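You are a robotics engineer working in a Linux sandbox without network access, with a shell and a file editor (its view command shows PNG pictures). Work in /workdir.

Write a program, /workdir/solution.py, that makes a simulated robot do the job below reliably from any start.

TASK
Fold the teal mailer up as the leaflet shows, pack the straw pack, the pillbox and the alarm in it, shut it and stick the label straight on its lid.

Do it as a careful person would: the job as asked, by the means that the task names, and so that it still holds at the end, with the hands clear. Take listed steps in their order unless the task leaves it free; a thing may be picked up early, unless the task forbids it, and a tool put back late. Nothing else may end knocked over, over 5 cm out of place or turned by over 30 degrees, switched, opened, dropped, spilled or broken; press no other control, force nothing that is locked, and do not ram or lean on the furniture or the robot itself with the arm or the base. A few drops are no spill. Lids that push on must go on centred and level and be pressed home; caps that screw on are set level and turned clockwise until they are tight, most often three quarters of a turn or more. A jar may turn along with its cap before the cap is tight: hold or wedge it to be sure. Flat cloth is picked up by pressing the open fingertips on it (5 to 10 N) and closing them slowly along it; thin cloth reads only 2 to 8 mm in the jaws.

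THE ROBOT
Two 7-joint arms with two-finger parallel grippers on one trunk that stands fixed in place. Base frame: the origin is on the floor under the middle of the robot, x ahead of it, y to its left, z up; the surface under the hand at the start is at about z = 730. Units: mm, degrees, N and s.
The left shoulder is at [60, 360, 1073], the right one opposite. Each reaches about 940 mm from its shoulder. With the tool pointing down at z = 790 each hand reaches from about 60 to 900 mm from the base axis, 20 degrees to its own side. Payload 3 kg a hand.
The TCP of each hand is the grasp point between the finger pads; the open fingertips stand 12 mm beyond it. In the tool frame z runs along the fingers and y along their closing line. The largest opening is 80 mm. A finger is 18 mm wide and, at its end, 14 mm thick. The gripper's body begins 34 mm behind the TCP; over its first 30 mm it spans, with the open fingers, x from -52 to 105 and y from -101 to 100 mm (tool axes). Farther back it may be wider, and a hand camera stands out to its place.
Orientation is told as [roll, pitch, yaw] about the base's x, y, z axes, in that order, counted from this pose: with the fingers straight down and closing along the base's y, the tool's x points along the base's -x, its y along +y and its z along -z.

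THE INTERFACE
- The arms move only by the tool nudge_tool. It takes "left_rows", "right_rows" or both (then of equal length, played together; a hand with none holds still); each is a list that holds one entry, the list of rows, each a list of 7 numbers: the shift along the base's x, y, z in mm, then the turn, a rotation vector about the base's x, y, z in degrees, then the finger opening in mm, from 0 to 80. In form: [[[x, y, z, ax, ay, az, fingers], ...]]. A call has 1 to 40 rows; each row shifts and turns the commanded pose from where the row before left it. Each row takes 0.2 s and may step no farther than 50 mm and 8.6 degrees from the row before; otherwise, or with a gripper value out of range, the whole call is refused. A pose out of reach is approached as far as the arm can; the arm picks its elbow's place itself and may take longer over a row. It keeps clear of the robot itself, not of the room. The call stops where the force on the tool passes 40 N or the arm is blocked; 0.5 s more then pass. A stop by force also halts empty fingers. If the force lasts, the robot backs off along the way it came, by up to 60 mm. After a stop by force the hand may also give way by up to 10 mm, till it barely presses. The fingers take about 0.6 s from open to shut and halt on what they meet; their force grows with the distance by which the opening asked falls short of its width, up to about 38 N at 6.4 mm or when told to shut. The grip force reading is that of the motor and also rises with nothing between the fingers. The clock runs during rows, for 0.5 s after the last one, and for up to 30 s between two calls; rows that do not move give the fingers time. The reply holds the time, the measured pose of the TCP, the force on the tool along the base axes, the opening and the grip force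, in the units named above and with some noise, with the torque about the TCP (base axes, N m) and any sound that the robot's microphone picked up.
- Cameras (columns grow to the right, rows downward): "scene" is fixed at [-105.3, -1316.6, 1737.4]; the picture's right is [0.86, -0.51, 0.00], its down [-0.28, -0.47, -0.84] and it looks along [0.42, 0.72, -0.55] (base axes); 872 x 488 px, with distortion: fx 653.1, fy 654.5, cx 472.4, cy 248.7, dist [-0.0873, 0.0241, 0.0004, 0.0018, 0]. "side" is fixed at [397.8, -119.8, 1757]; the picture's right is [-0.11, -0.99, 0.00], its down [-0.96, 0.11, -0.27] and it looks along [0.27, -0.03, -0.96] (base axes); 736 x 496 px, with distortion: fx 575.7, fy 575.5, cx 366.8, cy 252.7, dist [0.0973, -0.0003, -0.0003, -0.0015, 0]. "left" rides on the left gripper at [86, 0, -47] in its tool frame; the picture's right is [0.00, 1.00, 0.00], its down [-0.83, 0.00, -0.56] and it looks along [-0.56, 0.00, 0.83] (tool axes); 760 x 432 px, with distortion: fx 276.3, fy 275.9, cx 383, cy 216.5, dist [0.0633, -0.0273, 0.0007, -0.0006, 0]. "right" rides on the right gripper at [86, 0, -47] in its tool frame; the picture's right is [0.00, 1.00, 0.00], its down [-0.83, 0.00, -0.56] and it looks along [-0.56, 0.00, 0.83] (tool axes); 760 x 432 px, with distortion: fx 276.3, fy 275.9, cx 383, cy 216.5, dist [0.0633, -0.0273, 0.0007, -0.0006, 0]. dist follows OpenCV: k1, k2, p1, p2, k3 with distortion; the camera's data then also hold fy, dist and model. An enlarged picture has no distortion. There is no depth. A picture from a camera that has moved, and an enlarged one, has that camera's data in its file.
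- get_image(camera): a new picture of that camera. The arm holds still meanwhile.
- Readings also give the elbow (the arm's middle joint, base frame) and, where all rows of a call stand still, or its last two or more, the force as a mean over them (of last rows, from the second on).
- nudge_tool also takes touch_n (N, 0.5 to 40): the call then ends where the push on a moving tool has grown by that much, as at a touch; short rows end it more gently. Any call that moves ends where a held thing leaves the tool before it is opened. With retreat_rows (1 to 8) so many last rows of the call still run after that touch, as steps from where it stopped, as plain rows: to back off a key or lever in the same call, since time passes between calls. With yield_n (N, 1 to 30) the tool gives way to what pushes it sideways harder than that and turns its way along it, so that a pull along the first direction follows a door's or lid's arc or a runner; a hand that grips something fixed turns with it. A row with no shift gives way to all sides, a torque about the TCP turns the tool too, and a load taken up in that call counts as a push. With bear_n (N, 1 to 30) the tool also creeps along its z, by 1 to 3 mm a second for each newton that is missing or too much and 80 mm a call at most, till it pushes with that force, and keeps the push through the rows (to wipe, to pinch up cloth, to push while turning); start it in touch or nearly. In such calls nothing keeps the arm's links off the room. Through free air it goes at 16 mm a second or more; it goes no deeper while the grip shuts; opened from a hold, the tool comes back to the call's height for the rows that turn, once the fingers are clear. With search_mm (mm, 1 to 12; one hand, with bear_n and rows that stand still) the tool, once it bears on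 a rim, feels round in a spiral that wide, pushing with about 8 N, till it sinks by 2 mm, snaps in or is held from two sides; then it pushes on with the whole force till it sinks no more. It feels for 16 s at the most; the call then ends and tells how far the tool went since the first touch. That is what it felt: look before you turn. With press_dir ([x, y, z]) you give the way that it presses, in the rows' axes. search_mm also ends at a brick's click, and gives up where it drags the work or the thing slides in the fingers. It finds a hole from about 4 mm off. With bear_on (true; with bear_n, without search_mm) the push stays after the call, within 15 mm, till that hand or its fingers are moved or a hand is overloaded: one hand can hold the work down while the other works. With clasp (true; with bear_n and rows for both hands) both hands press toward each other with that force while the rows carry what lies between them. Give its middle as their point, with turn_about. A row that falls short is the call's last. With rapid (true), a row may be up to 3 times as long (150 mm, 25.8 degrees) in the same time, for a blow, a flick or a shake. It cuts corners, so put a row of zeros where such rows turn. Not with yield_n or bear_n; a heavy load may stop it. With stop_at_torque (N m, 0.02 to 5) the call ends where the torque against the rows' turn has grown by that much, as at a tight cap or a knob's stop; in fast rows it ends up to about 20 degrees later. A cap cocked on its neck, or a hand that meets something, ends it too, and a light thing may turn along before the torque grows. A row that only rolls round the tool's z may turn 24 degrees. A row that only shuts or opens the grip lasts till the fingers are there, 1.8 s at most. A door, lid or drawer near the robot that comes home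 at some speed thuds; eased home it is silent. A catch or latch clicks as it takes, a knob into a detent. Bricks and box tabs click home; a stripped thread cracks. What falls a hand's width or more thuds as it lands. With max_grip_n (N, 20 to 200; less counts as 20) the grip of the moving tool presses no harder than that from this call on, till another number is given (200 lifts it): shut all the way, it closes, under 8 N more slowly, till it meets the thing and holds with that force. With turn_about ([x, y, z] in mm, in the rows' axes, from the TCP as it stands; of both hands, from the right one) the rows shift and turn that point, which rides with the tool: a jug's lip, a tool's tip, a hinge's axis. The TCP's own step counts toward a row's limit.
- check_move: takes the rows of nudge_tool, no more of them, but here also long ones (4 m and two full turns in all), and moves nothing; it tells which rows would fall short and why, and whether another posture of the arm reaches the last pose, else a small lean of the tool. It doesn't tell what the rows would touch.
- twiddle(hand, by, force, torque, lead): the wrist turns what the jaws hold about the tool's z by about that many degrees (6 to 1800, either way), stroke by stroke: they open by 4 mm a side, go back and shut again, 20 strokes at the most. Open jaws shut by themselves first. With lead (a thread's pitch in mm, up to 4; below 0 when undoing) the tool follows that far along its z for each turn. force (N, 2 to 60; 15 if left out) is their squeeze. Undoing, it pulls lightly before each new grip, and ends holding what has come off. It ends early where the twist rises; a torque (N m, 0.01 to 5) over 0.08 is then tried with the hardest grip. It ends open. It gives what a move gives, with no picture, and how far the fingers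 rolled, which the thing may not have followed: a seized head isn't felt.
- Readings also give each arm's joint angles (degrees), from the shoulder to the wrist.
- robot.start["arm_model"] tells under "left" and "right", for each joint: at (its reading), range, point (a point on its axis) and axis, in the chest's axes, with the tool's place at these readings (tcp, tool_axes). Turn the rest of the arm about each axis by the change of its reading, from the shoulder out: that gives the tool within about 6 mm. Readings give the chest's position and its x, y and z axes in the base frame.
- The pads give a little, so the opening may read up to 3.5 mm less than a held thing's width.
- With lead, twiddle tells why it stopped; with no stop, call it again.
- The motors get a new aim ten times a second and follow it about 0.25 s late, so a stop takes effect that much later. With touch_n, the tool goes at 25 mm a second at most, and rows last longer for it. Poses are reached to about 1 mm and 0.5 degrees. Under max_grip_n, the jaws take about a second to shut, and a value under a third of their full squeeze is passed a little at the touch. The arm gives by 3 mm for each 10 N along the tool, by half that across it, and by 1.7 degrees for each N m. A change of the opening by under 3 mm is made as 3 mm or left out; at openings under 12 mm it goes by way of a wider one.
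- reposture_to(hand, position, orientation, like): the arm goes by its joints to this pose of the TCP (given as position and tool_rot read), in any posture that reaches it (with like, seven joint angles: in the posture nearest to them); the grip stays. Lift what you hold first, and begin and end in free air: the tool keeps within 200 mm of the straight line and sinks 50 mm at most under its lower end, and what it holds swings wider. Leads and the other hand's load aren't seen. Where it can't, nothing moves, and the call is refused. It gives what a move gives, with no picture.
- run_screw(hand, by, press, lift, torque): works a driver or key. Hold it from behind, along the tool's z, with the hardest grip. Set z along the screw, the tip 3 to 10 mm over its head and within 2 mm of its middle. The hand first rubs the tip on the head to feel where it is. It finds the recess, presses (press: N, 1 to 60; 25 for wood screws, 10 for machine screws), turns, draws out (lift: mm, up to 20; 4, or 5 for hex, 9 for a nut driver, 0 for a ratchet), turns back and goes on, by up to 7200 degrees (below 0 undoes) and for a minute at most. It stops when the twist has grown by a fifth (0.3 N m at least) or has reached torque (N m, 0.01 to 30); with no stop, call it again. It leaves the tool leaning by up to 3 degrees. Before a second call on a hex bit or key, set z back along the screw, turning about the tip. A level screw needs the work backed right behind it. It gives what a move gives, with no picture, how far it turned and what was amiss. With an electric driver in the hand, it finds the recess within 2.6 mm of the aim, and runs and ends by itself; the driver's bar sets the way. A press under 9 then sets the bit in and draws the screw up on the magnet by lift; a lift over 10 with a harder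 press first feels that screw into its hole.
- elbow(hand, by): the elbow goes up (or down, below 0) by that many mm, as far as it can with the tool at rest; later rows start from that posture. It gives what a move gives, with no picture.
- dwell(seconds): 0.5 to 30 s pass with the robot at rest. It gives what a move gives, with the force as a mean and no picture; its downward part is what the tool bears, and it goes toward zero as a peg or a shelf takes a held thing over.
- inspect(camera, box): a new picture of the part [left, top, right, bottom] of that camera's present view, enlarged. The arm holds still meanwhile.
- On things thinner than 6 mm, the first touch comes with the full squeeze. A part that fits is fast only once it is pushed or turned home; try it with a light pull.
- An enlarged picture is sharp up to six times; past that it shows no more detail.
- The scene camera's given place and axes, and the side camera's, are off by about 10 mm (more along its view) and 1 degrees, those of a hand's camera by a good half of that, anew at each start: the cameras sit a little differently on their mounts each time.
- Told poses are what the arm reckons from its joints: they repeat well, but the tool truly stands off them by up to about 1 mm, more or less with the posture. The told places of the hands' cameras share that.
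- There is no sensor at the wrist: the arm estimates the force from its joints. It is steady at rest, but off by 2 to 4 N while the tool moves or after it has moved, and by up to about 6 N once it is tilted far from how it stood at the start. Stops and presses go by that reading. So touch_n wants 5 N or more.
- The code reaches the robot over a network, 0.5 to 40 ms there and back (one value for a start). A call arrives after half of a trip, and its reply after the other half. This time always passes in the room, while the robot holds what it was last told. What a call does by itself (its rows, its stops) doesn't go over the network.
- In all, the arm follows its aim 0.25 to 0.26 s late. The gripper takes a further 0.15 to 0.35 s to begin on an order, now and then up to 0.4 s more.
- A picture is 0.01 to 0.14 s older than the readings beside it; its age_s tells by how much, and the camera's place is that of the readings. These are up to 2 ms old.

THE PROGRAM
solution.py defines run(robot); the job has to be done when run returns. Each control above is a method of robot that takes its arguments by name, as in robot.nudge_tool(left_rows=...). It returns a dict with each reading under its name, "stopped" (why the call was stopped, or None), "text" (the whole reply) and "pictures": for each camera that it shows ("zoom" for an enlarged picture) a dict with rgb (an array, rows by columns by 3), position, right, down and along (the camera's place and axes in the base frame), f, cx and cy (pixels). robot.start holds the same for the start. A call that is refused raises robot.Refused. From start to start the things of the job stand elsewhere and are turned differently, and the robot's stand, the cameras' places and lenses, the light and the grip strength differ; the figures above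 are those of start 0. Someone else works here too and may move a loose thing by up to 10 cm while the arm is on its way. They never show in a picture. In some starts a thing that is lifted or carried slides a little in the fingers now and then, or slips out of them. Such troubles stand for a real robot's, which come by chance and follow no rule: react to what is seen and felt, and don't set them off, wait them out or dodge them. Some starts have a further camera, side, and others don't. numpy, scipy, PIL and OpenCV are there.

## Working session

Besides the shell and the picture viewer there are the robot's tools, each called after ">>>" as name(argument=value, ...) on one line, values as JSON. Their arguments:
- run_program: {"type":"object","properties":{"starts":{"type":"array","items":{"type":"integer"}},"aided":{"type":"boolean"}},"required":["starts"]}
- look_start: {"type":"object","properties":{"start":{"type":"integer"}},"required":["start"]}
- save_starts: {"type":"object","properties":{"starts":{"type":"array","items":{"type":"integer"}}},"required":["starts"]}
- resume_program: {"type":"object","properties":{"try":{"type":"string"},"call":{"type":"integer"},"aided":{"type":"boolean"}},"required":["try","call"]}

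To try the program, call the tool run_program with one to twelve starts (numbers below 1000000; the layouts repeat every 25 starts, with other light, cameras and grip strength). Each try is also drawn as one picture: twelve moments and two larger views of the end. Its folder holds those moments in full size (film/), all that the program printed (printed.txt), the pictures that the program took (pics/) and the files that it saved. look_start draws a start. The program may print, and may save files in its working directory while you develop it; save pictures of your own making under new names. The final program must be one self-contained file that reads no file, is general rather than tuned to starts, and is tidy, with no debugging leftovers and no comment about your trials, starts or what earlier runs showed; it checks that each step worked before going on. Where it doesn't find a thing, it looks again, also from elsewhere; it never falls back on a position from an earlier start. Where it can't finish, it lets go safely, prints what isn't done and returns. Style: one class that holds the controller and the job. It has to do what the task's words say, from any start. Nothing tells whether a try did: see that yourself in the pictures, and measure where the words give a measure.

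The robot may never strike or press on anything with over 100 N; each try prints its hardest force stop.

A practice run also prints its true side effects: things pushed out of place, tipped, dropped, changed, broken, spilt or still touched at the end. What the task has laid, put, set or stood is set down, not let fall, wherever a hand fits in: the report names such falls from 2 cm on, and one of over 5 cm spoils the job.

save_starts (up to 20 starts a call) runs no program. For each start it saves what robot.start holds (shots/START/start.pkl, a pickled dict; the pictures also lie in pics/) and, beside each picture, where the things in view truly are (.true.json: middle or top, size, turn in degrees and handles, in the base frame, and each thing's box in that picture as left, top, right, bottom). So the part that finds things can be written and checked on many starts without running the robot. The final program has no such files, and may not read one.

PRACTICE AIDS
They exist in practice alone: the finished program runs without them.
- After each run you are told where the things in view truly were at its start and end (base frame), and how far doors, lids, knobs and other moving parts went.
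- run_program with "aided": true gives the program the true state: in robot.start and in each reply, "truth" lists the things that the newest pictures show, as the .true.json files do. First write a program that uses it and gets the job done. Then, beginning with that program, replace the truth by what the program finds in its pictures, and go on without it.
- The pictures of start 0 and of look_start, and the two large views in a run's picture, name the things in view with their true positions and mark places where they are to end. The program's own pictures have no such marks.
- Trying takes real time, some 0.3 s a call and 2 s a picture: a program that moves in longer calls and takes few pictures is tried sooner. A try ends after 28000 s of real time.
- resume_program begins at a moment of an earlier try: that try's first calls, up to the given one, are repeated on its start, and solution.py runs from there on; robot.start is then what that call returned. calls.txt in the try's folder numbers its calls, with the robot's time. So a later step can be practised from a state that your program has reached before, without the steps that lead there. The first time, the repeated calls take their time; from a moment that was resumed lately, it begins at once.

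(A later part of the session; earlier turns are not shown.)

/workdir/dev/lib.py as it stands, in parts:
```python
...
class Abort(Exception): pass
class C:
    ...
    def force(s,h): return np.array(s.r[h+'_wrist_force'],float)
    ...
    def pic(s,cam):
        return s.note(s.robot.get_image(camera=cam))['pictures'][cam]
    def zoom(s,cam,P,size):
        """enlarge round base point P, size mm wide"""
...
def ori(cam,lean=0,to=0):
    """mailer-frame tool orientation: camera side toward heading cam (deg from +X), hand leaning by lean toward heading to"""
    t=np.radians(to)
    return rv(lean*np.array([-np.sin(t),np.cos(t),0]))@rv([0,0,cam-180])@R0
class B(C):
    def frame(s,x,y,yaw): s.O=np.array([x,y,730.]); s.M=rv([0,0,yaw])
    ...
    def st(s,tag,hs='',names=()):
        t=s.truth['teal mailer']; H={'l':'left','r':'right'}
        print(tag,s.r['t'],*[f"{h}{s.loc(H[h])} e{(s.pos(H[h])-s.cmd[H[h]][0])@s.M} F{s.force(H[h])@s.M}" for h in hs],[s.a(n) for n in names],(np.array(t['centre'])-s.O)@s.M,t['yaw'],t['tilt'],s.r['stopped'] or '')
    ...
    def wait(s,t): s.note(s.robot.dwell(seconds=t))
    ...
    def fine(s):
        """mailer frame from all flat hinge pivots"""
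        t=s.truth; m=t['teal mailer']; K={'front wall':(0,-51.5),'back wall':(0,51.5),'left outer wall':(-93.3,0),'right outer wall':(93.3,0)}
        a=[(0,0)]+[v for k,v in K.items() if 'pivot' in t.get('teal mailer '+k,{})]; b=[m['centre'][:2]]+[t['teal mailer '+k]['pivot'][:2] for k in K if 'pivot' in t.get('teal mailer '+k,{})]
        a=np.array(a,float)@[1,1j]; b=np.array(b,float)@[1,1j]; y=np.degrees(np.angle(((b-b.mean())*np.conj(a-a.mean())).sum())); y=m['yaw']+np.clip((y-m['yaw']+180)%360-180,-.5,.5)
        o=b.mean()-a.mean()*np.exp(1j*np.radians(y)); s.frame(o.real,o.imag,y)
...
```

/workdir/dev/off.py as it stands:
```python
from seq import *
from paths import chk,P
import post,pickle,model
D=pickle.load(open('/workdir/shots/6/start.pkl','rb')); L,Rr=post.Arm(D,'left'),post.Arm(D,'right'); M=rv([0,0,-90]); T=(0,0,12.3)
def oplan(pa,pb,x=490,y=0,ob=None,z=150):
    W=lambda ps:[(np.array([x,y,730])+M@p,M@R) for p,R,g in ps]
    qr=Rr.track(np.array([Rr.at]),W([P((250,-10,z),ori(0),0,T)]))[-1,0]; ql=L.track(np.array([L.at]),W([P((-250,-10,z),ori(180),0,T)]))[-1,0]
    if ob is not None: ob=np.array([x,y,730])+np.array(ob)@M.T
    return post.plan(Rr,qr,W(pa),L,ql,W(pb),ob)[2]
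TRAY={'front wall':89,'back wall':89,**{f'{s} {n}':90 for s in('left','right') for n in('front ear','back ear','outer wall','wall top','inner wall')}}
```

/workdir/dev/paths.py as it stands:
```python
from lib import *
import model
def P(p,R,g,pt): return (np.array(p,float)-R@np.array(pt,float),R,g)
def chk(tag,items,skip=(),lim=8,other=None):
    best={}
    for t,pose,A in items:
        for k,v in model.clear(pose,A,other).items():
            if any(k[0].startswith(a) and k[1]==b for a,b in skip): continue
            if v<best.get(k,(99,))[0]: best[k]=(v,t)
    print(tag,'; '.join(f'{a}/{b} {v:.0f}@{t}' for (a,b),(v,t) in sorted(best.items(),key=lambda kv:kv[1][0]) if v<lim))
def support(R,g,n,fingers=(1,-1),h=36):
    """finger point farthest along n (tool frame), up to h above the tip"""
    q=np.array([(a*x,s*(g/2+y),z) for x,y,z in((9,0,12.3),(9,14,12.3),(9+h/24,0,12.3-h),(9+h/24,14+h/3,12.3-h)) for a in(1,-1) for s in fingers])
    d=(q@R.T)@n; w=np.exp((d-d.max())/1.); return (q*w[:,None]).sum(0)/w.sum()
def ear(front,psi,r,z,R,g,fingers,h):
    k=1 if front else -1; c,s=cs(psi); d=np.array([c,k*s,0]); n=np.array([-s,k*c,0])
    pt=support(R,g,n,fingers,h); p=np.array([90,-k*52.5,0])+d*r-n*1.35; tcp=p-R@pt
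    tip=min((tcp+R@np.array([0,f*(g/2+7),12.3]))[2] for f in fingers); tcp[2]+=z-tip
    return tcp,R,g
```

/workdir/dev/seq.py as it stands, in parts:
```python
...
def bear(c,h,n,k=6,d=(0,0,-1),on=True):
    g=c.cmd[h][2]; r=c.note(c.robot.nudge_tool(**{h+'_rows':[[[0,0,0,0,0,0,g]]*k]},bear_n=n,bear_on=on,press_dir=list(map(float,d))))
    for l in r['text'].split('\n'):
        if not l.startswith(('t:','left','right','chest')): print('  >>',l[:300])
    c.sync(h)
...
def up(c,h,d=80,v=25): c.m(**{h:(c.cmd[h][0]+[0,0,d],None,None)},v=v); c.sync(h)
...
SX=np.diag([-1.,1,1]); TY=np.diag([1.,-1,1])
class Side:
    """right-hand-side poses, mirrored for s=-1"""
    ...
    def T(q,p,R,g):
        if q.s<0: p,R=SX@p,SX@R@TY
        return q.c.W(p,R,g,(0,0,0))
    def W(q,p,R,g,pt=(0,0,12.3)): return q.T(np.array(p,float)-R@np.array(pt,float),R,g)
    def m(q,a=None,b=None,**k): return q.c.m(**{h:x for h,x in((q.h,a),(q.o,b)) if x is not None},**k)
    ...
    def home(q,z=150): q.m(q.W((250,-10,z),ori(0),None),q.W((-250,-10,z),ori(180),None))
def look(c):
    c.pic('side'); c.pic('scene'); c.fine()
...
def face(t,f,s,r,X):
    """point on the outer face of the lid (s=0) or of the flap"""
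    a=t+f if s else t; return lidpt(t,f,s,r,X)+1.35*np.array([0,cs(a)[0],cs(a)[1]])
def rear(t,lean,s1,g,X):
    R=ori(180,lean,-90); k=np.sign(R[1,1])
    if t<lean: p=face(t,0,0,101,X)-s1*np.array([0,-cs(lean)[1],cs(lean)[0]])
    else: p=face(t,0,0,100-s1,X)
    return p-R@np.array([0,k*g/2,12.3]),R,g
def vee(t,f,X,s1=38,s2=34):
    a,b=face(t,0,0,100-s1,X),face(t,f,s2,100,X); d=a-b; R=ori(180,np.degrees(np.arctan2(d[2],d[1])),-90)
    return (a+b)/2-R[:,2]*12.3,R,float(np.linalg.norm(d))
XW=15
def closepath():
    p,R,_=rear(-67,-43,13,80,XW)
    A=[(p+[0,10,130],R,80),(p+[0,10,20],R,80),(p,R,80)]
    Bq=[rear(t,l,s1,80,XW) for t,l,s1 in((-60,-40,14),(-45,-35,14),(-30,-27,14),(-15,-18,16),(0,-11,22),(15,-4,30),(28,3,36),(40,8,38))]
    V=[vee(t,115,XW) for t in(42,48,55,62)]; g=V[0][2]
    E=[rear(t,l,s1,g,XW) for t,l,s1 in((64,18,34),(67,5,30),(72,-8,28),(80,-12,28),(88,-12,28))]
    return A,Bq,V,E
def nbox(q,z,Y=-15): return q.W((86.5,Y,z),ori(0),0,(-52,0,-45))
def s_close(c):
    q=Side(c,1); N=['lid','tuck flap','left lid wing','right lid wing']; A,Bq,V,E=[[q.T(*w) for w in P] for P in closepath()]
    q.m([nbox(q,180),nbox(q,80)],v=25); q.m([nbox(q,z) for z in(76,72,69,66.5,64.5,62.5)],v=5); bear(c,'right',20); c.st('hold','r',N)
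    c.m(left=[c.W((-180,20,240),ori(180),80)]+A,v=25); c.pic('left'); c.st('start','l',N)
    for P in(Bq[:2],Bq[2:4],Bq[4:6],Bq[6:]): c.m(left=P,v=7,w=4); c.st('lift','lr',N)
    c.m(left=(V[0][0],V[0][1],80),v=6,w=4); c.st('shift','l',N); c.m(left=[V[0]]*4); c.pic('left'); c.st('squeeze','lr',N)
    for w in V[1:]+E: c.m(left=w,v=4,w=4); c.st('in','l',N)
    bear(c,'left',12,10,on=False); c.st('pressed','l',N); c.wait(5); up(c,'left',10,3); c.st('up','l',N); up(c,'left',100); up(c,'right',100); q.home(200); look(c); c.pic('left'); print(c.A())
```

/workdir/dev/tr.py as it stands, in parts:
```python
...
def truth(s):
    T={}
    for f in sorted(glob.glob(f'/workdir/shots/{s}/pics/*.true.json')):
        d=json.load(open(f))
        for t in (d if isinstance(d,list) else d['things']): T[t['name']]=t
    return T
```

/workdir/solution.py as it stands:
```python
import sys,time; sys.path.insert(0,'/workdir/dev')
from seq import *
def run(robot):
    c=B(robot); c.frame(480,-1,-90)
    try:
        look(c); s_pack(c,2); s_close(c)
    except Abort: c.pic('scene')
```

```bash
cd /workdir
python - <<'E'
s=open('dev/seq.py').read()
a=s.index("def closepath"); b=s.index("    V=[vee(")
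s=s[:a]+'''def raisepath():
    def P(t,lean,d,r=101):
        R=ori(-90,lean,90); return face(t,0,0,r,-25)-R@np.array([9,0,12.3-d]),R,0
    return [P(-40,20,-90,150),P(-70,20,12,115),P(-70,20,12)],[P(-60,20,14),P(-45,20,14),P(-30,20,14),P(-18,15,14),P(0,10,0,82),P(20,5,0,80),P(35,5,0,80),P(50,5,0,80)],[P(35,5,0,80),P(20,5,0,80),P(0,5,0,80),P(-5,5,0,170)]
def closepath():
    p,R,_=rear(0,-11,22,80,XW)
    A=[(p+[0,-5,90],R,80),(p,R,80)]
    Bq=[rear(t,l,s1,80,XW) for t,l,s1 in((15,-4,30),(28,3,36),(40,8,38))]
'''+s[b:]
s=s.replace("""    c.m(left=[c.W((-180,20,240),ori(180),80)]+A,v=25); c.pic('left'); c.st('start','l',N)
    for P in(Bq[:2],Bq[2:4],Bq[4:6],Bq[6:]): c.m(left=P,v=7,w=4); c.st('lift','lr',N)
""","""    Ra,Rb,Rc=[[q.T(*w) for w in P] for P in raisepath()]
    c.m(left=[c.W((-150,80,240),ori(-130),0)]+Ra,v=25); c.pic('left'); c.st('behind','l',N)
    for P in(Rb[:3],Rb[3:5],Rb[5:]): c.m(left=P,v=7,w=4); c.st('raise','lr',N)
    c.wait(3); c.m(left=Rc,v=15); c.m(left=A,v=25); c.pic('left'); c.st('start','l',N)
    c.m(left=Bq,v=7,w=4); c.st('lift','lr',N)
""")
open('dev/seq.py','w').write(s)
E
cd dev; python - <<'E'
from off import *
Ra,Rb,Rc=raisepath(); A,Bq,V,E=closepath(); A0={**TRAY,'left lid wing':96,'right lid wing':96}; h=P((86.5,-15,63),ori(0),0,(-52,0,-45))
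S=lambda t,f:{**A0,'lid':t,'tuck flap':f}
print([w[0].round() for w in Ra+Rc+A])
chk('Ra',[(i,w,S(-61,85)) for i,w in enumerate(Ra)],lim=12,other=h)
chk('Rb',[(t,w,S(t,85)) for t,w in zip((-60,-45,-30,-18,0,20,35,50),Rb)],lim=12,other=h)
for t in(5,20,35): chk('A',[(i,w,S(t,85)) for i,w in enumerate(A+Rc[-1:])],lim=12,other=h)
mir=lambda w:(SX@w[0],SX@w[1]@TY,w[2])
for y in(0,-120,80): print(oplan([mir(w) for w in [P((-150,80,240),ori(-130),0,T)]+Ra+Rb+Rc+A+Bq+V+E],[mir(h)],y=-y,z=240))
E
cd ..; grep get_image runs/053_start6/calls.txt | tail -4
sed -i 's/s_pack(c,2); //' solution.py
```

```text
[array([-25., 192., 271.]), array([-25., 169., 100.]), array([-25., 155.,  95.]), array([-25.,  17., 142.]), array([-25.,  35., 151.]), array([-25.,  63., 156.]), array([-25.,  78., 245.]), array([ 15.,  11., 252.]), array([ 15.,  16., 162.])]
Ra f+/tuck flap 8@2; f-/tuck flap 8@2; f+/lid 8@2; f-/lid 8@2
Rb f+/lid -3@-18; f-/lid -3@-18; f+/tuck flap -2@-45; f-/tuck flap -2@-45
A f+/lid 4@1; f+/tuck flap 11@1
A f-/tuck flap 7@1
A 
j3 9,13 gap 27 lim 27,26 obst 99,99 j5 -63..3 j6min 15
j3 12,34 gap 27 lim 6,21 obst 99,99 j5 -54..2 j6min 28
j3 -24,12 gap 27 lim 25,32 obst 99,99 j5 -29..18 j6min -4
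309 696.7 s get_image
311 698.7 s get_image
312 698.7 s get_image
317 707.8 s get_image
```

>>> resume_program(try="053_start6", call=310, aided=true)

```text
start 6: the program ran to its end; ended at 742 s after 25 calls; force stops 1, the hardest at 43 N; side effects: kit box lid is still touched; kit box right roll is still touched; kit box flap is still touched; picture: runs/054_start6/film.png
truly, at the start (base frame, mm): teal mailer middle [420.0, -37.0, 731.0], turned -94.0 degrees; straw pack middle [598.0, 343.0, 738.0], turned -98.0 degrees; teal mailer inside top [424.0, -38.0, 733.0], turned -94.0 degrees; pillbox middle [693.0, 340.0, 738.0], turned 52.0 degrees; alarm middle [385.0, 362.0, 737.0], turned -114.0 degrees; label middle [622.0, -354.0, 805.0], turned -68.0 degrees; teal mailer left inner wall middle [432.0, 156.0, 731.0], turned to -0.0 degrees (shut 90.0, open 0.0); teal mailer back wall middle [503.0, -43.0, 731.0], turned to -0.0 degrees (shut 90.0, open 0.0); teal mailer right back ear middle [494.0, -155.0, 731.0], turned to 0.0 degrees (shut 90.0, open 0.0); teal mailer left wall top middle [430.0, 122.0, 731.0], turned to -0.0 degrees (shut 90.0, open 0.0); teal mailer right outer wall middle [412.0, -162.0, 731.0], turned to -0.0 degrees (shut 90.0, open 0.0); teal mailer lid middle [584.0, -48.0, 731.0], turned to -0.0 degrees (shut 90.0, open 0.0); teal mailer right lid wing middle [577.0, -153.0, 731.0], turned to 0.0 degrees (shut 90.0, open 0.0); teal mailer left outer wall middle [428.0, 87.0, 731.0], turned to -0.0 degrees (shut 90.0, open 0.0); teal mailer right wall top middle [410.0, -197.0, 731.0], turned to -0.0 degrees (shut 90.0, open 0.0); teal mailer front wall middle [337.0, -32.0, 731.0], turned to 0.0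 degrees (shut 90.0, open 0.0)
truly, at the end (base frame, mm): teal mailer middle [443.0, -12.0, 731.0], turned -86.0 degrees; straw pack middle [450.0, -10.0, 741.0], turned -88.0 degrees; teal mailer inside top [447.0, -12.0, 733.0], turned -86.0 degrees; pillbox middle [447.0, -10.0, 757.0], turned 92.0 degrees; alarm middle [449.0, -9.0, 772.0], turned -84.0 degrees; label middle [622.0, -354.0, 805.0], turned -68.0 degrees; teal mailer lid middle [493.0, -9.0, 844.0], turned to 0.9 degrees (shut 90.0, open 0.0); teal mailer tuck flap middle [465.0, -11.0, 886.0], turned to 104.9 degrees (shut 90.0, open 0.0); teal mailer right outer wall middle [449.0, -105.0, 763.0], turned to 89.6 degrees (shut 90.0, open 0.0); teal mailer right inner wall middle [449.0, -98.0, 763.0], turned to 85.5 degrees (shut 90.0, open 0.0); teal mailer right lid wing middle [475.0, -88.0, 844.0], turned to 100.0 degrees (shut 90.0, open 0.0); teal mailer right wall top middle [449.0, -102.0, 794.0], turned to 93.9 degrees (shut 90.0, open 0.0); teal mailer left lid wing middle [465.0, 69.0, 844.0], turned to 96.0 degrees (shut 90.0, open 0.0); teal mailer back wall middle [494.0, -9.0, 763.0], turned to 90.5 degrees (shut 90.0, open 0.0); teal mailer left wall top middle [438.0, 78.0, 795.0], turned to 88.6 degrees (shut 90.0, open 0.0); teal mailer front wall middle [392.0, -15.0, 763.0], turned to 90.0 degrees (shut 90.0, open 0.0)
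truly, parts that move: teal mailer left inner wall turns from 90 (shut) to 0 (open) degrees: -0 at the start, -0 to 90.2 on the way, 90.2 at the end; teal mailer back wall turns from 90 (shut) to 0 (open) degrees: -0 at the start, -0 to 91.2 on the way, 90.5 at the end; teal mailer right back ear turns from 90 (shut) to 0 (open) degrees: 0 at the start, 0 to 89.5 on the way, 89.5 at the end; teal mailer left wall top turns from 90 (shut) to 0 (open) degrees: -0 at the start, -0 to 89.2 on the way, 88.6 at the end; teal mailer right outer wall turns from 90 (shut) to 0 (open) degrees: -0 at the start, -0 to 89.9 on the way, 89.6 at the end; teal mailer lid turns from 90 (shut) to 0 (open) degrees: -0 at the start, -61.3 to 48.3 on the way, 0.9 at the end; teal mailer right lid wing turns from 90 (shut) to 0 (open) degrees: 0 at the start, 0 to 100.2 on the way, 100 at the end; teal mailer left outer wall turns from 90 (shut) to 0 (open) degrees: -0 at the start, -0 to 89.6 on the way, 89.6 at the end
hold 704.7 r[136.3 -13.4   5.9] e[0. 0. 0.] F[-0.6 -3.9 19.2] [-61.3, None, 96.2, 100.2] [0.3 0.  1. ] -91.0 0 
behind 709.6 l[-24.1 151.1  82.5] e[ 1.  -0.1 -0.8] F[ 1.1 -1.8  0.2] [-61.3, 85.3, 96.2, 100.2] [0.3 0.  1. ] -91.0 0 
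raise 712.4 l[-24.5 107.4 134.8] e[ 0.5  0.6 -0.2] F[ 0.9 -1.5 -1. ] r[136.4 -13.1   5.9] e[0.1 0.3 0. ] F[-0.4 -2.4 18.6] [-31.7, 85.3, 96.2, 100.2] [0.3 0.  1. ] -90.0 0 
raise 714.7 l[-24.9  61.9 144.8] e[ 0.   0.3 -0. ] F[0.2 0.4 0.7] r[136.4 -13.    5.9] e[0.1 0.4 0. ] F[-0.3 -2.3 19. ] [-2.2, 85.3, 96.2, 100.2] [0.3 0.  1. ] -90.0 0 
   gap 21 body j7
raise 717.4 l[-25.2  -0.  116.1] e[-0.2 -0.1  0.1] F[-0.2  0.6  1.5] r[136.2 -13.1   5. ] e[-0.   0.4 -0.9] F[ 0.2 -2.6 20.6] [48.3, 85.2, 96.1, 100.1] [0.3 0.  1. ] -90.0 0 
start 727.8 l[ 14.7  13.4 150.6] e[-0.2 -0.2  0.6] F[-0.8 -3.2  1. ] [7.7, 85.2, 96.1, 100.1] [0.3 1.  1. ] -90.0 0 
   gap 36 j7 j7
lift 730.3 l[ 14.9 -27.4 107.7] e[-0.1 -0.5  0.6] F[-0.   0.3  1.4] r[136.4 -12.8   5. ] e[ 0.2  0.7 -0.9] F[ 0.2 -2.1 20.3] [38.3, 85.2, 96.1, 100.1] [0.3 1.  1. ] -90.0 0 
   gap 34 j7 j7
shift 731.6 l[ 14.   -9.2 109.5] e[-1.   0.2 -0.1] F[-1.1 -0.3  1.1] [23.2, 85.2, 96.1, 100.0] [-0.7  1.   1. ] -90.0 0 
   gap 37 j7 j7
squeeze 734.2 l[ 11.8  -0.2 115.2] e[-3.1  8.6  5.5] F[-3.7 19.9  5. ] r[136.1 -16.9   4.8] e[-0.2 -3.5 -1.1] F[  1.  -11.8  20.1] [9.9, 112.9, 96.1, 100.0] [ -1.5 -18.    1. ] -86.0 0 
   gap 36 j7 j7
in 735.3 l[ 12.2  -4.7 111.7] e[-2.7  8.5  8.5] F[-6.1 17.6 10.2] [15.7, 113.3, 96.1, 100.0] [ -1.5 -18.    1. ] -86.0 0 
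in 736.4 l[ 12.8  -9.5 106.7] e[-2.2  8.  11.8] F[-7.3 12.9 19. ] [22.3, 114.1, 96.1, 100.0] [ -1.5 -18.    1. ] -86.0 0 
in 737.5 l[ 13.7 -14.2 100.9] e[-1.3  6.4 14.5] F[-10.5   6.9  26. ] [29.5, 114.7, 96.1, 100.0] [ -1.5 -18.    1. ] -86.0 0 
in 739.0 l[ 13.7 -16.4 102.5] e[-1.3  9.5 14.1] F[-5.1 16.5 23. ] [28.2, 109.1, 96.1, 100.0] [ -1.5 -18.    1. ] -86.0 0 
   gap 38 j7 j7
in 740.8 l[ 13.9 -21.1 107.7] e[-1.2 10.7 16.4] F[-8.4 16.2 25.3] [26.6, 96.6, 96.1, 100.0] [ -1.5 -18.    1. ] -86.0 0 
STOP stopped in row 4 (left hand): the force on the tool passed its limit at 43 N (the readings [15.4, 23.5, 27.1, 125.5, -24.0, 32.3, -27.2] [8.1, 29.2, 13.5, 140.0, -25.3, 11.0, -46.2]
```

```bash
cd /workdir; python - <<'E'
s=open('dev/seq.py').read()
a=s.index("def vee("); b=s.index("XW=15")
s=s[:a]+'''def vee(t,f,s1,X,g=46):
    a=face(t,0,0,100-s1,X); b=min((face(t,f,s2,100,X) for s2 in np.arange(20,56,.25)),key=lambda b:abs(np.linalg.norm(a-b)-g)); d=a-b; R=ori(180,np.degrees(np.arctan2(d[2],d[1])),-90)
    return (a+b)/2-R[:,2]*12.3,R,g
'''+s[b:]
a=s.index("def closepath"); b=s.index("def nbox")
s=s[:a]+'''VP=((8,85,14),(20,85,20),(30,88,27),(38,100,35),(44,110,41),(50,115,44),(56,115,45),(62,114,45))
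EP=((64,20,40),(66,8,34),(70,-5,30),(78,-12,28),(86,-12,28))
def closepath():
    V=[vee(*v,XW) for v in VP]; p,R,g=V[0]
    return [(p+[0,25,90],R,g),(p+[0,25,4],R,g)],V,[rear(t,l,s1,g,XW) for t,l,s1 in EP]
'''+s[b:]
a=s.index("def s_close")
s=s[:a]+'''def s_raise(c):
    q=Side(c,1); N=['lid','tuck flap']
    q.m([nbox(q,180),nbox(q,80)],v=25); q.m([nbox(q,z) for z in(76,72,69,66.5,64.5,62.5)],v=5); bear(c,'right',20); c.st('hold','r',N)
    Ra,Rb,Rc=[[q.T(*w) for w in P] for P in raisepath()]
    c.m(left=[c.W((-150,80,240),ori(-130),0)]+Ra,v=25); c.pic('left'); c.st('behind','l',N)
    c.m(left=Rb,v=7,w=4); c.st('raise','lr',N); c.wait(3); c.m(left=Rc,v=15)
def s_close(c):
    q=Side(c,1); N=['lid','tuck flap']; A,V,E=[[q.T(*w) for w in P] for P in closepath()]
    c.m(left=A,v=25); c.pic('left'); c.st('start','l',N)
    for w in V+E:
        c.m(left=w,v=4,w=4); c.st('in','l',N)
        if np.linalg.norm(c.force('left'))>15: raise Abort()
    bear(c,'left',12,10,on=False); c.st('pressed','l',N); c.wait(5); up(c,'left',10,3); c.st('up','l',N); up(c,'left',100); up(c,'right',100); q.home(200); look(c); c.pic('left'); print(c.A())
'''
open('dev/seq.py','w').write(s)
E
cd dev; python - <<'E'
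from off import *
A,V,E=closepath(); A0={**TRAY,'left lid wing':96,'right lid wing':96}; h=P((86.5,-15,63),ori(0),0,(-52,0,-45))
S=lambda t,f:{**A0,'lid':t,'tuck flap':f}
print([np.degrees(np.arctan2(v[1][1,2],-v[1][2,2])).round() for v in V])
chk('V',[(t,w,S(t,f)) for (t,f,_),w in zip(VP,V)],lim=12,other=h)
chk('E',[(t,w,S(t,f)) for (t,_,_),f,w in zip(EP,(108,107,104,98,92),E)],lim=12,other=h)
for t in(-5,8,25): chk('A',[(i,w,S(t,85)) for i,w in enumerate(A)],lim=12,other=h)
E
cd ..; sed -n '/^31[0-9]/p;/^32[0-9]/p' runs/054_start6/calls.txt
cat > solution.py <<'E'
import sys,time; sys.path.insert(0,'/workdir/dev')
from seq import *
def run(robot):
    c=B(robot); c.frame(480,-1,-90)
    try:
        c.pic('left'); c.pic('side'); c.fine(); s_close(c)
    except Abort: c.pic('scene')
E
```

```text
[np.float64(-16.0), np.float64(-12.0), np.float64(-10.0), np.float64(-4.0), np.float64(3.0), np.float64(10.0), np.float64(13.0), np.float64(17.0)]
V f+/lid -2@8; f-/tuck flap -0@8; f+/tuck flap 4@8; f-/front wall 10@62; body/lid 12@50
E f+/lid -3@86; f-/tuck flap 2@64; f-/front wall 9@64
A f-/tuck flap -6@1; f+/lid 2@1; f+/tuck flap 5@1
A f-/tuck flap 2@1
A 
310 698.7 s nudge_tool
311 698.7 s get_image
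312 698.7 s get_image
313 701.2 s nudge_tool
314 703.0 s nudge_tool
315 704.7 s nudge_tool
316 709.6 s nudge_tool
317 709.6 s get_image
318 712.4 s nudge_tool
319 714.7 s nudge_tool
320 717.4 s nudge_tool
321 720.9 s dwell
322 724.0 s nudge_tool
323 727.8 s nudge_tool
324 727.8 s get_image
325 730.3 s nudge_tool
326 731.6 s nudge_tool
327 734.2 s nudge_tool
328 734.2 s get_image
329 735.3 s nudge_tool
```

>>> resume_program(try="054_start6", call=322, aided=true)

```text
start 6: the program ran to its end; ended at 759 s after 26 calls; force stops 0; side effects: none; picture: runs/055_start6/film.png
truly, at the start (base frame, mm): teal mailer middle [420.0, -37.0, 731.0], turned -94.0 degrees; straw pack middle [598.0, 343.0, 738.0], turned -98.0 degrees; teal mailer inside top [424.0, -38.0, 733.0], turned -94.0 degrees; pillbox middle [693.0, 340.0, 738.0], turned 52.0 degrees; alarm middle [385.0, 362.0, 737.0], turned -114.0 degrees; label middle [622.0, -354.0, 805.0], turned -68.0 degrees; teal mailer left inner wall middle [432.0, 156.0, 731.0], turned to -0.0 degrees (shut 90.0, open 0.0); teal mailer back wall middle [503.0, -43.0, 731.0], turned to -0.0 degrees (shut 90.0, open 0.0); teal mailer right back ear middle [494.0, -155.0, 731.0], turned to 0.0 degrees (shut 90.0, open 0.0); teal mailer left wall top middle [430.0, 122.0, 731.0], turned to -0.0 degrees (shut 90.0, open 0.0); teal mailer right outer wall middle [412.0, -162.0, 731.0], turned to -0.0 degrees (shut 90.0, open 0.0); teal mailer lid middle [584.0, -48.0, 731.0], turned to -0.0 degrees (shut 90.0, open 0.0); teal mailer right lid wing middle [577.0, -153.0, 731.0], turned to 0.0 degrees (shut 90.0, open 0.0); teal mailer left outer wall middle [428.0, 87.0, 731.0], turned to -0.0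 degrees (shut 90.0, open 0.0); teal mailer right wall top middle [410.0, -197.0, 731.0], turned to -0.0 degrees (shut 90.0, open 0.0); teal mailer front wall middle [337.0, -32.0, 731.0], turned to 0.0 degrees (shut 90.0, open 0.0)
truly, at the end (base frame, mm): teal mailer middle [496.0, -11.0, 731.0], turned -91.0 degrees; label middle [622.0, -354.0, 805.0], turned -68.0 degrees; teal mailer right wall top middle [495.0, -101.0, 794.0], turned to 94.1 degrees (shut 90.0, open 0.0); teal mailer left wall top middle [497.0, 79.0, 795.0], turned to 88.4 degrees (shut 90.0, open 0.0); teal mailer right outer wall middle [495.0, -104.0, 763.0], turned to 89.6 degrees (shut 90.0, open 0.0); teal mailer left outer wall middle [497.0, 83.0, 763.0], turned to 89.6 degrees (shut 90.0, open 0.0); teal mailer right inner wall middle [495.0, -97.0, 763.0], turned to 85.2 degrees (shut 90.0, open 0.0); teal mailer right lid wing middle [497.0, -89.0, 771.0], turned to 100.0 degrees (shut 90.0, open 0.0); teal mailer left inner wall middle [497.0, 75.0, 764.0], turned to 91.0 degrees (shut 90.0, open 0.0); teal mailer left lid wing middle [498.0, 69.0, 770.0], turned to 96.0 degrees (shut 90.0, open 0.0); label feeder middle [662.0, -338.0, 767.0], turned -68.0 degrees; teal mailer lid middle [497.0, -11.0, 793.0], turned to 90.2 degrees (shut 90.0, open 0.0); teal mailer tuck flap middle [447.0, -10.0, 764.0], turned to 89.4 degrees (shut 90.0, open 0.0); teal mailer front wall middle [444.0, -10.0, 763.0], turned to 89.2 degrees (shut 90.0, open 0.0); teal mailer back wall middle [547.0, -11.0, 763.0], turned to 91.1 degrees (shut 90.0, open 0.0); leaflet middle [837.0, -2.0, 863.0], turned -76.0 degrees
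truly, parts that move: teal mailer left inner wall turns from 90 (shut) to 0 (open) degrees: -0 at the start, -0 to 91 on the way, 91 at the end; teal mailer back wall turns from 90 (shut) to 0 (open) degrees: -0 at the start, -0 to 91.2 on the way, 91.1 at the end; teal mailer right back ear turns from 90 (shut) to 0 (open) degrees: 0 at the start, 0 to 89.5 on the way, 89.5 at the end; teal mailer left wall top turns from 90 (shut) to 0 (open) degrees: -0 at the start, -0 to 89.2 on the way, 88.4 at the end; teal mailer right outer wall turns from 90 (shut) to 0 (open) degrees: -0 at the start, -0 to 89.9 on the way, 89.6 at the end; teal mailer lid turns from 90 (shut) to 0 (open) degrees: -0 at the start, -61.3 to 91.5 on the way, 90.2 at the end; teal mailer right lid wing turns from 90 (shut) to 0 (open) degrees: 0 at the start, 0 to 100.2 on the way, 100 at the end; teal mailer left outer wall turns from 90 (shut) to 0 (open) degrees: -0 at the start, -0 to 89.6 on the way, 89.6 at the end
start 727.9 l[ 14.8  43.8 160.9] e[-0.2 -0.1  0.7] F[-0.8 -2.5  0.9] [7.7, 85.2] [0.3 0.6 1. ] -90.0 0 
in 729.8 l[ 14.7  18.6 156.3] e[-0.3 -0.3  0.1] F[-1.4 -1.6  0.8] [7.7, 85.2] [0.3 0.6 1. ] -90.0 0 
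in 731.5 l[ 15.    2.5 145.3] e[ 0.1 -0.5  0.4] F[0.4 0.3 0.3] [19.0, 86.0] [-0.7  0.6  1. ] -90.0 0 
   gap 37 j7 j7
in 733.0 l[ 15.1  -6.7 132.1] e[ 0.1 -0.1 -0.1] F[-1.  -0.6  1.5] [28.6, 88.9] [-0.7  0.6  1. ] -90.0 0 
   gap 34 j7 j7
in 734.3 l[ 15.  -10.6 119.4] e[-0.  -0.2  1.6] F[-0.3 -1.6  2.9] [35.9, 99.6] [-0.7  0.6  1. ] -90.0 0 
   gap 33 j7 j7
in 735.5 l[ 15.1 -11.9 108.3] e[ 0.1 -0.4  1.6] F[-0.3 -0.9  2. ] [41.6, 109.4] [-0.7  0.6  1. ] -90.0 0 
   gap 34 j7 j7
in 736.6 l[ 15.1 -14.1  99.2] e[ 0.1 -1.   1.6] F[-1.5 -2.   2.1] [47.9, 114.3] [-0.7  0.6  1. ] -90.0 0 
   gap 37 j7 j7
in 738.0 l[ 15.3 -17.   93.9] e[ 0.4 -1.3  2.8] F[-1.  -1.8  2.9] [54.6, 110.1] [-0.7  1.6  1. ] -91.0 0 
   gap 39 j7 j7
in 738.9 l[ 15.1 -18.5  86.5] e[ 0.2 -0.1  1.9] F[-2.7 -0.7  4.3] [59.8, 115.2] [-0.7  1.6  1. ] -91.0 0 
in 740.5 l[ 15.1 -23.5  85.1] e[ 0.1 -0.   1.1] F[-1.5  0.7  2. ] [61.4, 107.0] [-0.7  1.6  1. ] -91.0 0 
   gap 37 j7 j7
in 741.6 l[ 15.  -30.8  89.6] e[0.  0.2 0.4] F[-0.9  1.   2.1] [64.3, 106.3] [-0.7  1.6  1. ] -90.0 0 
   gap 33 j7 j7
in 743.0 l[ 14.9 -36.3  92.7] e[-0.1  0.5  1.2] F[0.3 1.7 2.3] [67.6, 105.3] [-0.7  1.6  1. ] -90.0 0 
   gap 30 j7 j7
in 743.9 l[ 15.4 -40.6  85.9] e[0.5 0.5 0.4] F[-0.4 -0.1  3.7] [76.3, 101.0] [-0.7  1.6  1. ] -90.0 0 
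   gap 31 j7 j7
in 745.0 l[ 15.3 -42.2  77. ] e[0.4 0.5 1.6] F[-1.1  0.4  5.1] [84.8, 94.5] [-0.7  1.6  1. ] -90.0 0 
pressed 747.5 l[ 15.5 -42.   69.5] e[0. 0. 0.] F[-3.  -3.6 12.4] [91.5, 88.1] [-0.7  1.6  1. ] -90.0 0 
   gap 32 j7 j7
up 754.3 l[ 14.8 -42.7  75.8] e[0. 0. 0.] F[ 0.6 -1.6 -0.7] [91.3, 88.3] [0.3 1.6 1. ] -90.0 0 
   gap 30 j7 j7
{'right outer wall': 89.6, 'right front ear': 89.5, 'right inner wall': 85.2, 'right back ear': 89.5, 'right wall top': 94.1, 'tuck flap': 89.4, 'right lid wing': 100.0, 'lid': 90.2, 'front wall': 89.2, 'back wall': 90.0, 'left lid wing': 96.0, 'left wall top': 88.4, 'left back ear': 89.5, 'left inner wall': 91.0, 'left front ear': 89.4, 'left outer wall': 89.6}
```

```bash
cd /workdir
tail -4 runs/055_start6/calls.txt
cat > solution.py <<'E'
import sys,time; sys.path.insert(0,'/workdir/dev')
from seq import *
def run(robot):
    c=B(robot); c.frame(622,-354,-68)
    try:
        c.m(right=c.W((0,-60,150),ori(-90),80)); c.pic('right'); c.zoom('right',[622,-354,805],170); print(c.truth['label'],c.truth.get('label feeder'))
        c.m(right=c.W((0,-110,100),ori(-90,25,-90),80)); c.pic('right')
        c.m(right=c.W((-20,-70,45),ori(-90,10,-90),80),v=20); c.pic('right'); c.zoom('right',[600,-363,800],130)
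        c.m(right=[c.W((-20,-70,140),ori(-90,10,-90),80),c.W((75,-50,130),ori(0),80),c.W((95,-50,40),ori(0,10,0),80)],v=20); c.pic('right'); c.zoom('right',[600,-363,800],130)
    except Abort: c.pic('scene')
E
```

```text
345 758.8 s nudge_tool
346 758.8 s get_image
347 758.9 s get_image
348 758.9 s get_image
```

>>> resume_program(try="055_start6", call=345, aided=true)

```text
start 6: the program ran to its end; ended at 770 s after 11 calls; force stops 0; side effects: none; picture: runs/056_start6/film.png
truly, at the start (base frame, mm): teal mailer middle [420.0, -37.0, 731.0], turned -94.0 degrees; straw pack middle [598.0, 343.0, 738.0], turned -98.0 degrees; teal mailer inside top [424.0, -38.0, 733.0], turned -94.0 degrees; pillbox middle [693.0, 340.0, 738.0], turned 52.0 degrees; alarm middle [385.0, 362.0, 737.0], turned -114.0 degrees; label middle [622.0, -354.0, 805.0], turned -68.0 degrees; teal mailer left inner wall middle [432.0, 156.0, 731.0], turned to -0.0 degrees (shut 90.0, open 0.0); teal mailer back wall middle [503.0, -43.0, 731.0], turned to -0.0 degrees (shut 90.0, open 0.0); teal mailer right back ear middle [494.0, -155.0, 731.0], turned to 0.0 degrees (shut 90.0, open 0.0); teal mailer left wall top middle [430.0, 122.0, 731.0], turned to -0.0 degrees (shut 90.0, open 0.0); teal mailer right outer wall middle [412.0, -162.0, 731.0], turned to -0.0 degrees (shut 90.0, open 0.0); teal mailer lid middle [584.0, -48.0, 731.0], turned to -0.0 degrees (shut 90.0, open 0.0); teal mailer right lid wing middle [577.0, -153.0, 731.0], turned to 0.0 degrees (shut 90.0, open 0.0); teal mailer left outer wall middle [428.0, 87.0, 731.0], turned to -0.0 degrees (shut 90.0, open 0.0); teal mailer right wall top middle [410.0, -197.0, 731.0],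 turned to -0.0 degrees (shut 90.0, open 0.0); teal mailer front wall middle [337.0, -32.0, 731.0], turned to 0.0 degrees (shut 90.0, open 0.0)
truly, at the end (base frame, mm): teal mailer middle [496.0, -11.0, 731.0], turned -91.0 degrees; label middle [622.0, -354.0, 805.0], turned -68.0 degrees; label feeder middle [662.0, -338.0, 767.0], turned -68.0 degrees; teal mailer left wall top middle [497.0, 79.0, 795.0], turned to 88.4 degrees (shut 90.0, open 0.0); teal mailer left outer wall middle [497.0, 83.0, 763.0], turned to 89.6 degrees (shut 90.0, open 0.0); teal mailer left inner wall middle [497.0, 75.0, 764.0], turned to 91.0 degrees (shut 90.0, open 0.0); teal mailer lid middle [497.0, -11.0, 793.0], turned to 90.2 degrees (shut 90.0, open 0.0); teal mailer tuck flap middle [447.0, -10.0, 764.0], turned to 89.4 degrees (shut 90.0, open 0.0); teal mailer front wall middle [444.0, -10.0, 763.0], turned to 89.2 degrees (shut 90.0, open 0.0); teal mailer back wall middle [547.0, -11.0, 763.0], turned to 91.1 degrees (shut 90.0, open 0.0); holder ring middle [685.0, -804.0, 738.0], turned 0.0 degrees; teal mailer right lid wing middle [497.0, -89.0, 771.0], turned to 100.0 degrees (shut 90.0, open 0.0); teal mailer right wall top middle [495.0, -101.0, 794.0], turned to 94.1 degrees (shut 90.0, open 0.0); teal mailer right outer wall middle [495.0, -104.0, 763.0], turned to 89.6 degrees (shut 90.0, open 0.0); leaflet middle [837.0, -2.0, 863.0], turned -76.0 degrees
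truly, parts that move: teal mailer left inner wall turns from 90 (shut) to 0 (open) degrees: -0 at the start, -0 to 91 on the way, 91 at the end; teal mailer back wall turns from 90 (shut) to 0 (open) degrees: -0 at the start, -0 to 91.2 on the way, 91.1 at the end; teal mailer right back ear turns from 90 (shut) to 0 (open) degrees: 0 at the start, 0 to 0 on the way, 0 at the end; teal mailer left wall top turns from 90 (shut) to 0 (open) degrees: -0 at the start, -0 to 89 on the way, 88.4 at the end; teal mailer right outer wall turns from 90 (shut) to 0 (open) degrees: -0 at the start, -0 to 89.7 on the way, 89.6 at the end; teal mailer lid turns from 90 (shut) to 0 (open) degrees: -0 at the start, -0 to 91.5 on the way, 90.2 at the end; teal mailer right lid wing turns from 90 (shut) to 0 (open) degrees: 0 at the start, 0 to 100 on the way, 100 at the end; teal mailer left outer wall turns from 90 (shut) to 0 (open) degrees: -0 at the start, -0 to 89.6 on the way, 89.6 at the end
{'name': 'label', 'centre': [622.0, -354.0, 805.0], 'size': [55.0, 80.0, 0.0], 'yaw': -68.0, 'tilt': 0, 'foot_top_z': [805.0, 806.0]} {'name': 'label feeder', 'centre': [662.0, -338.0, 767.0], 'size': [120.0, 118.0, 75.0], 'yaw': -68.0, 'tilt': 0, 'foot_top_z': [730.0, 805.0]}
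```

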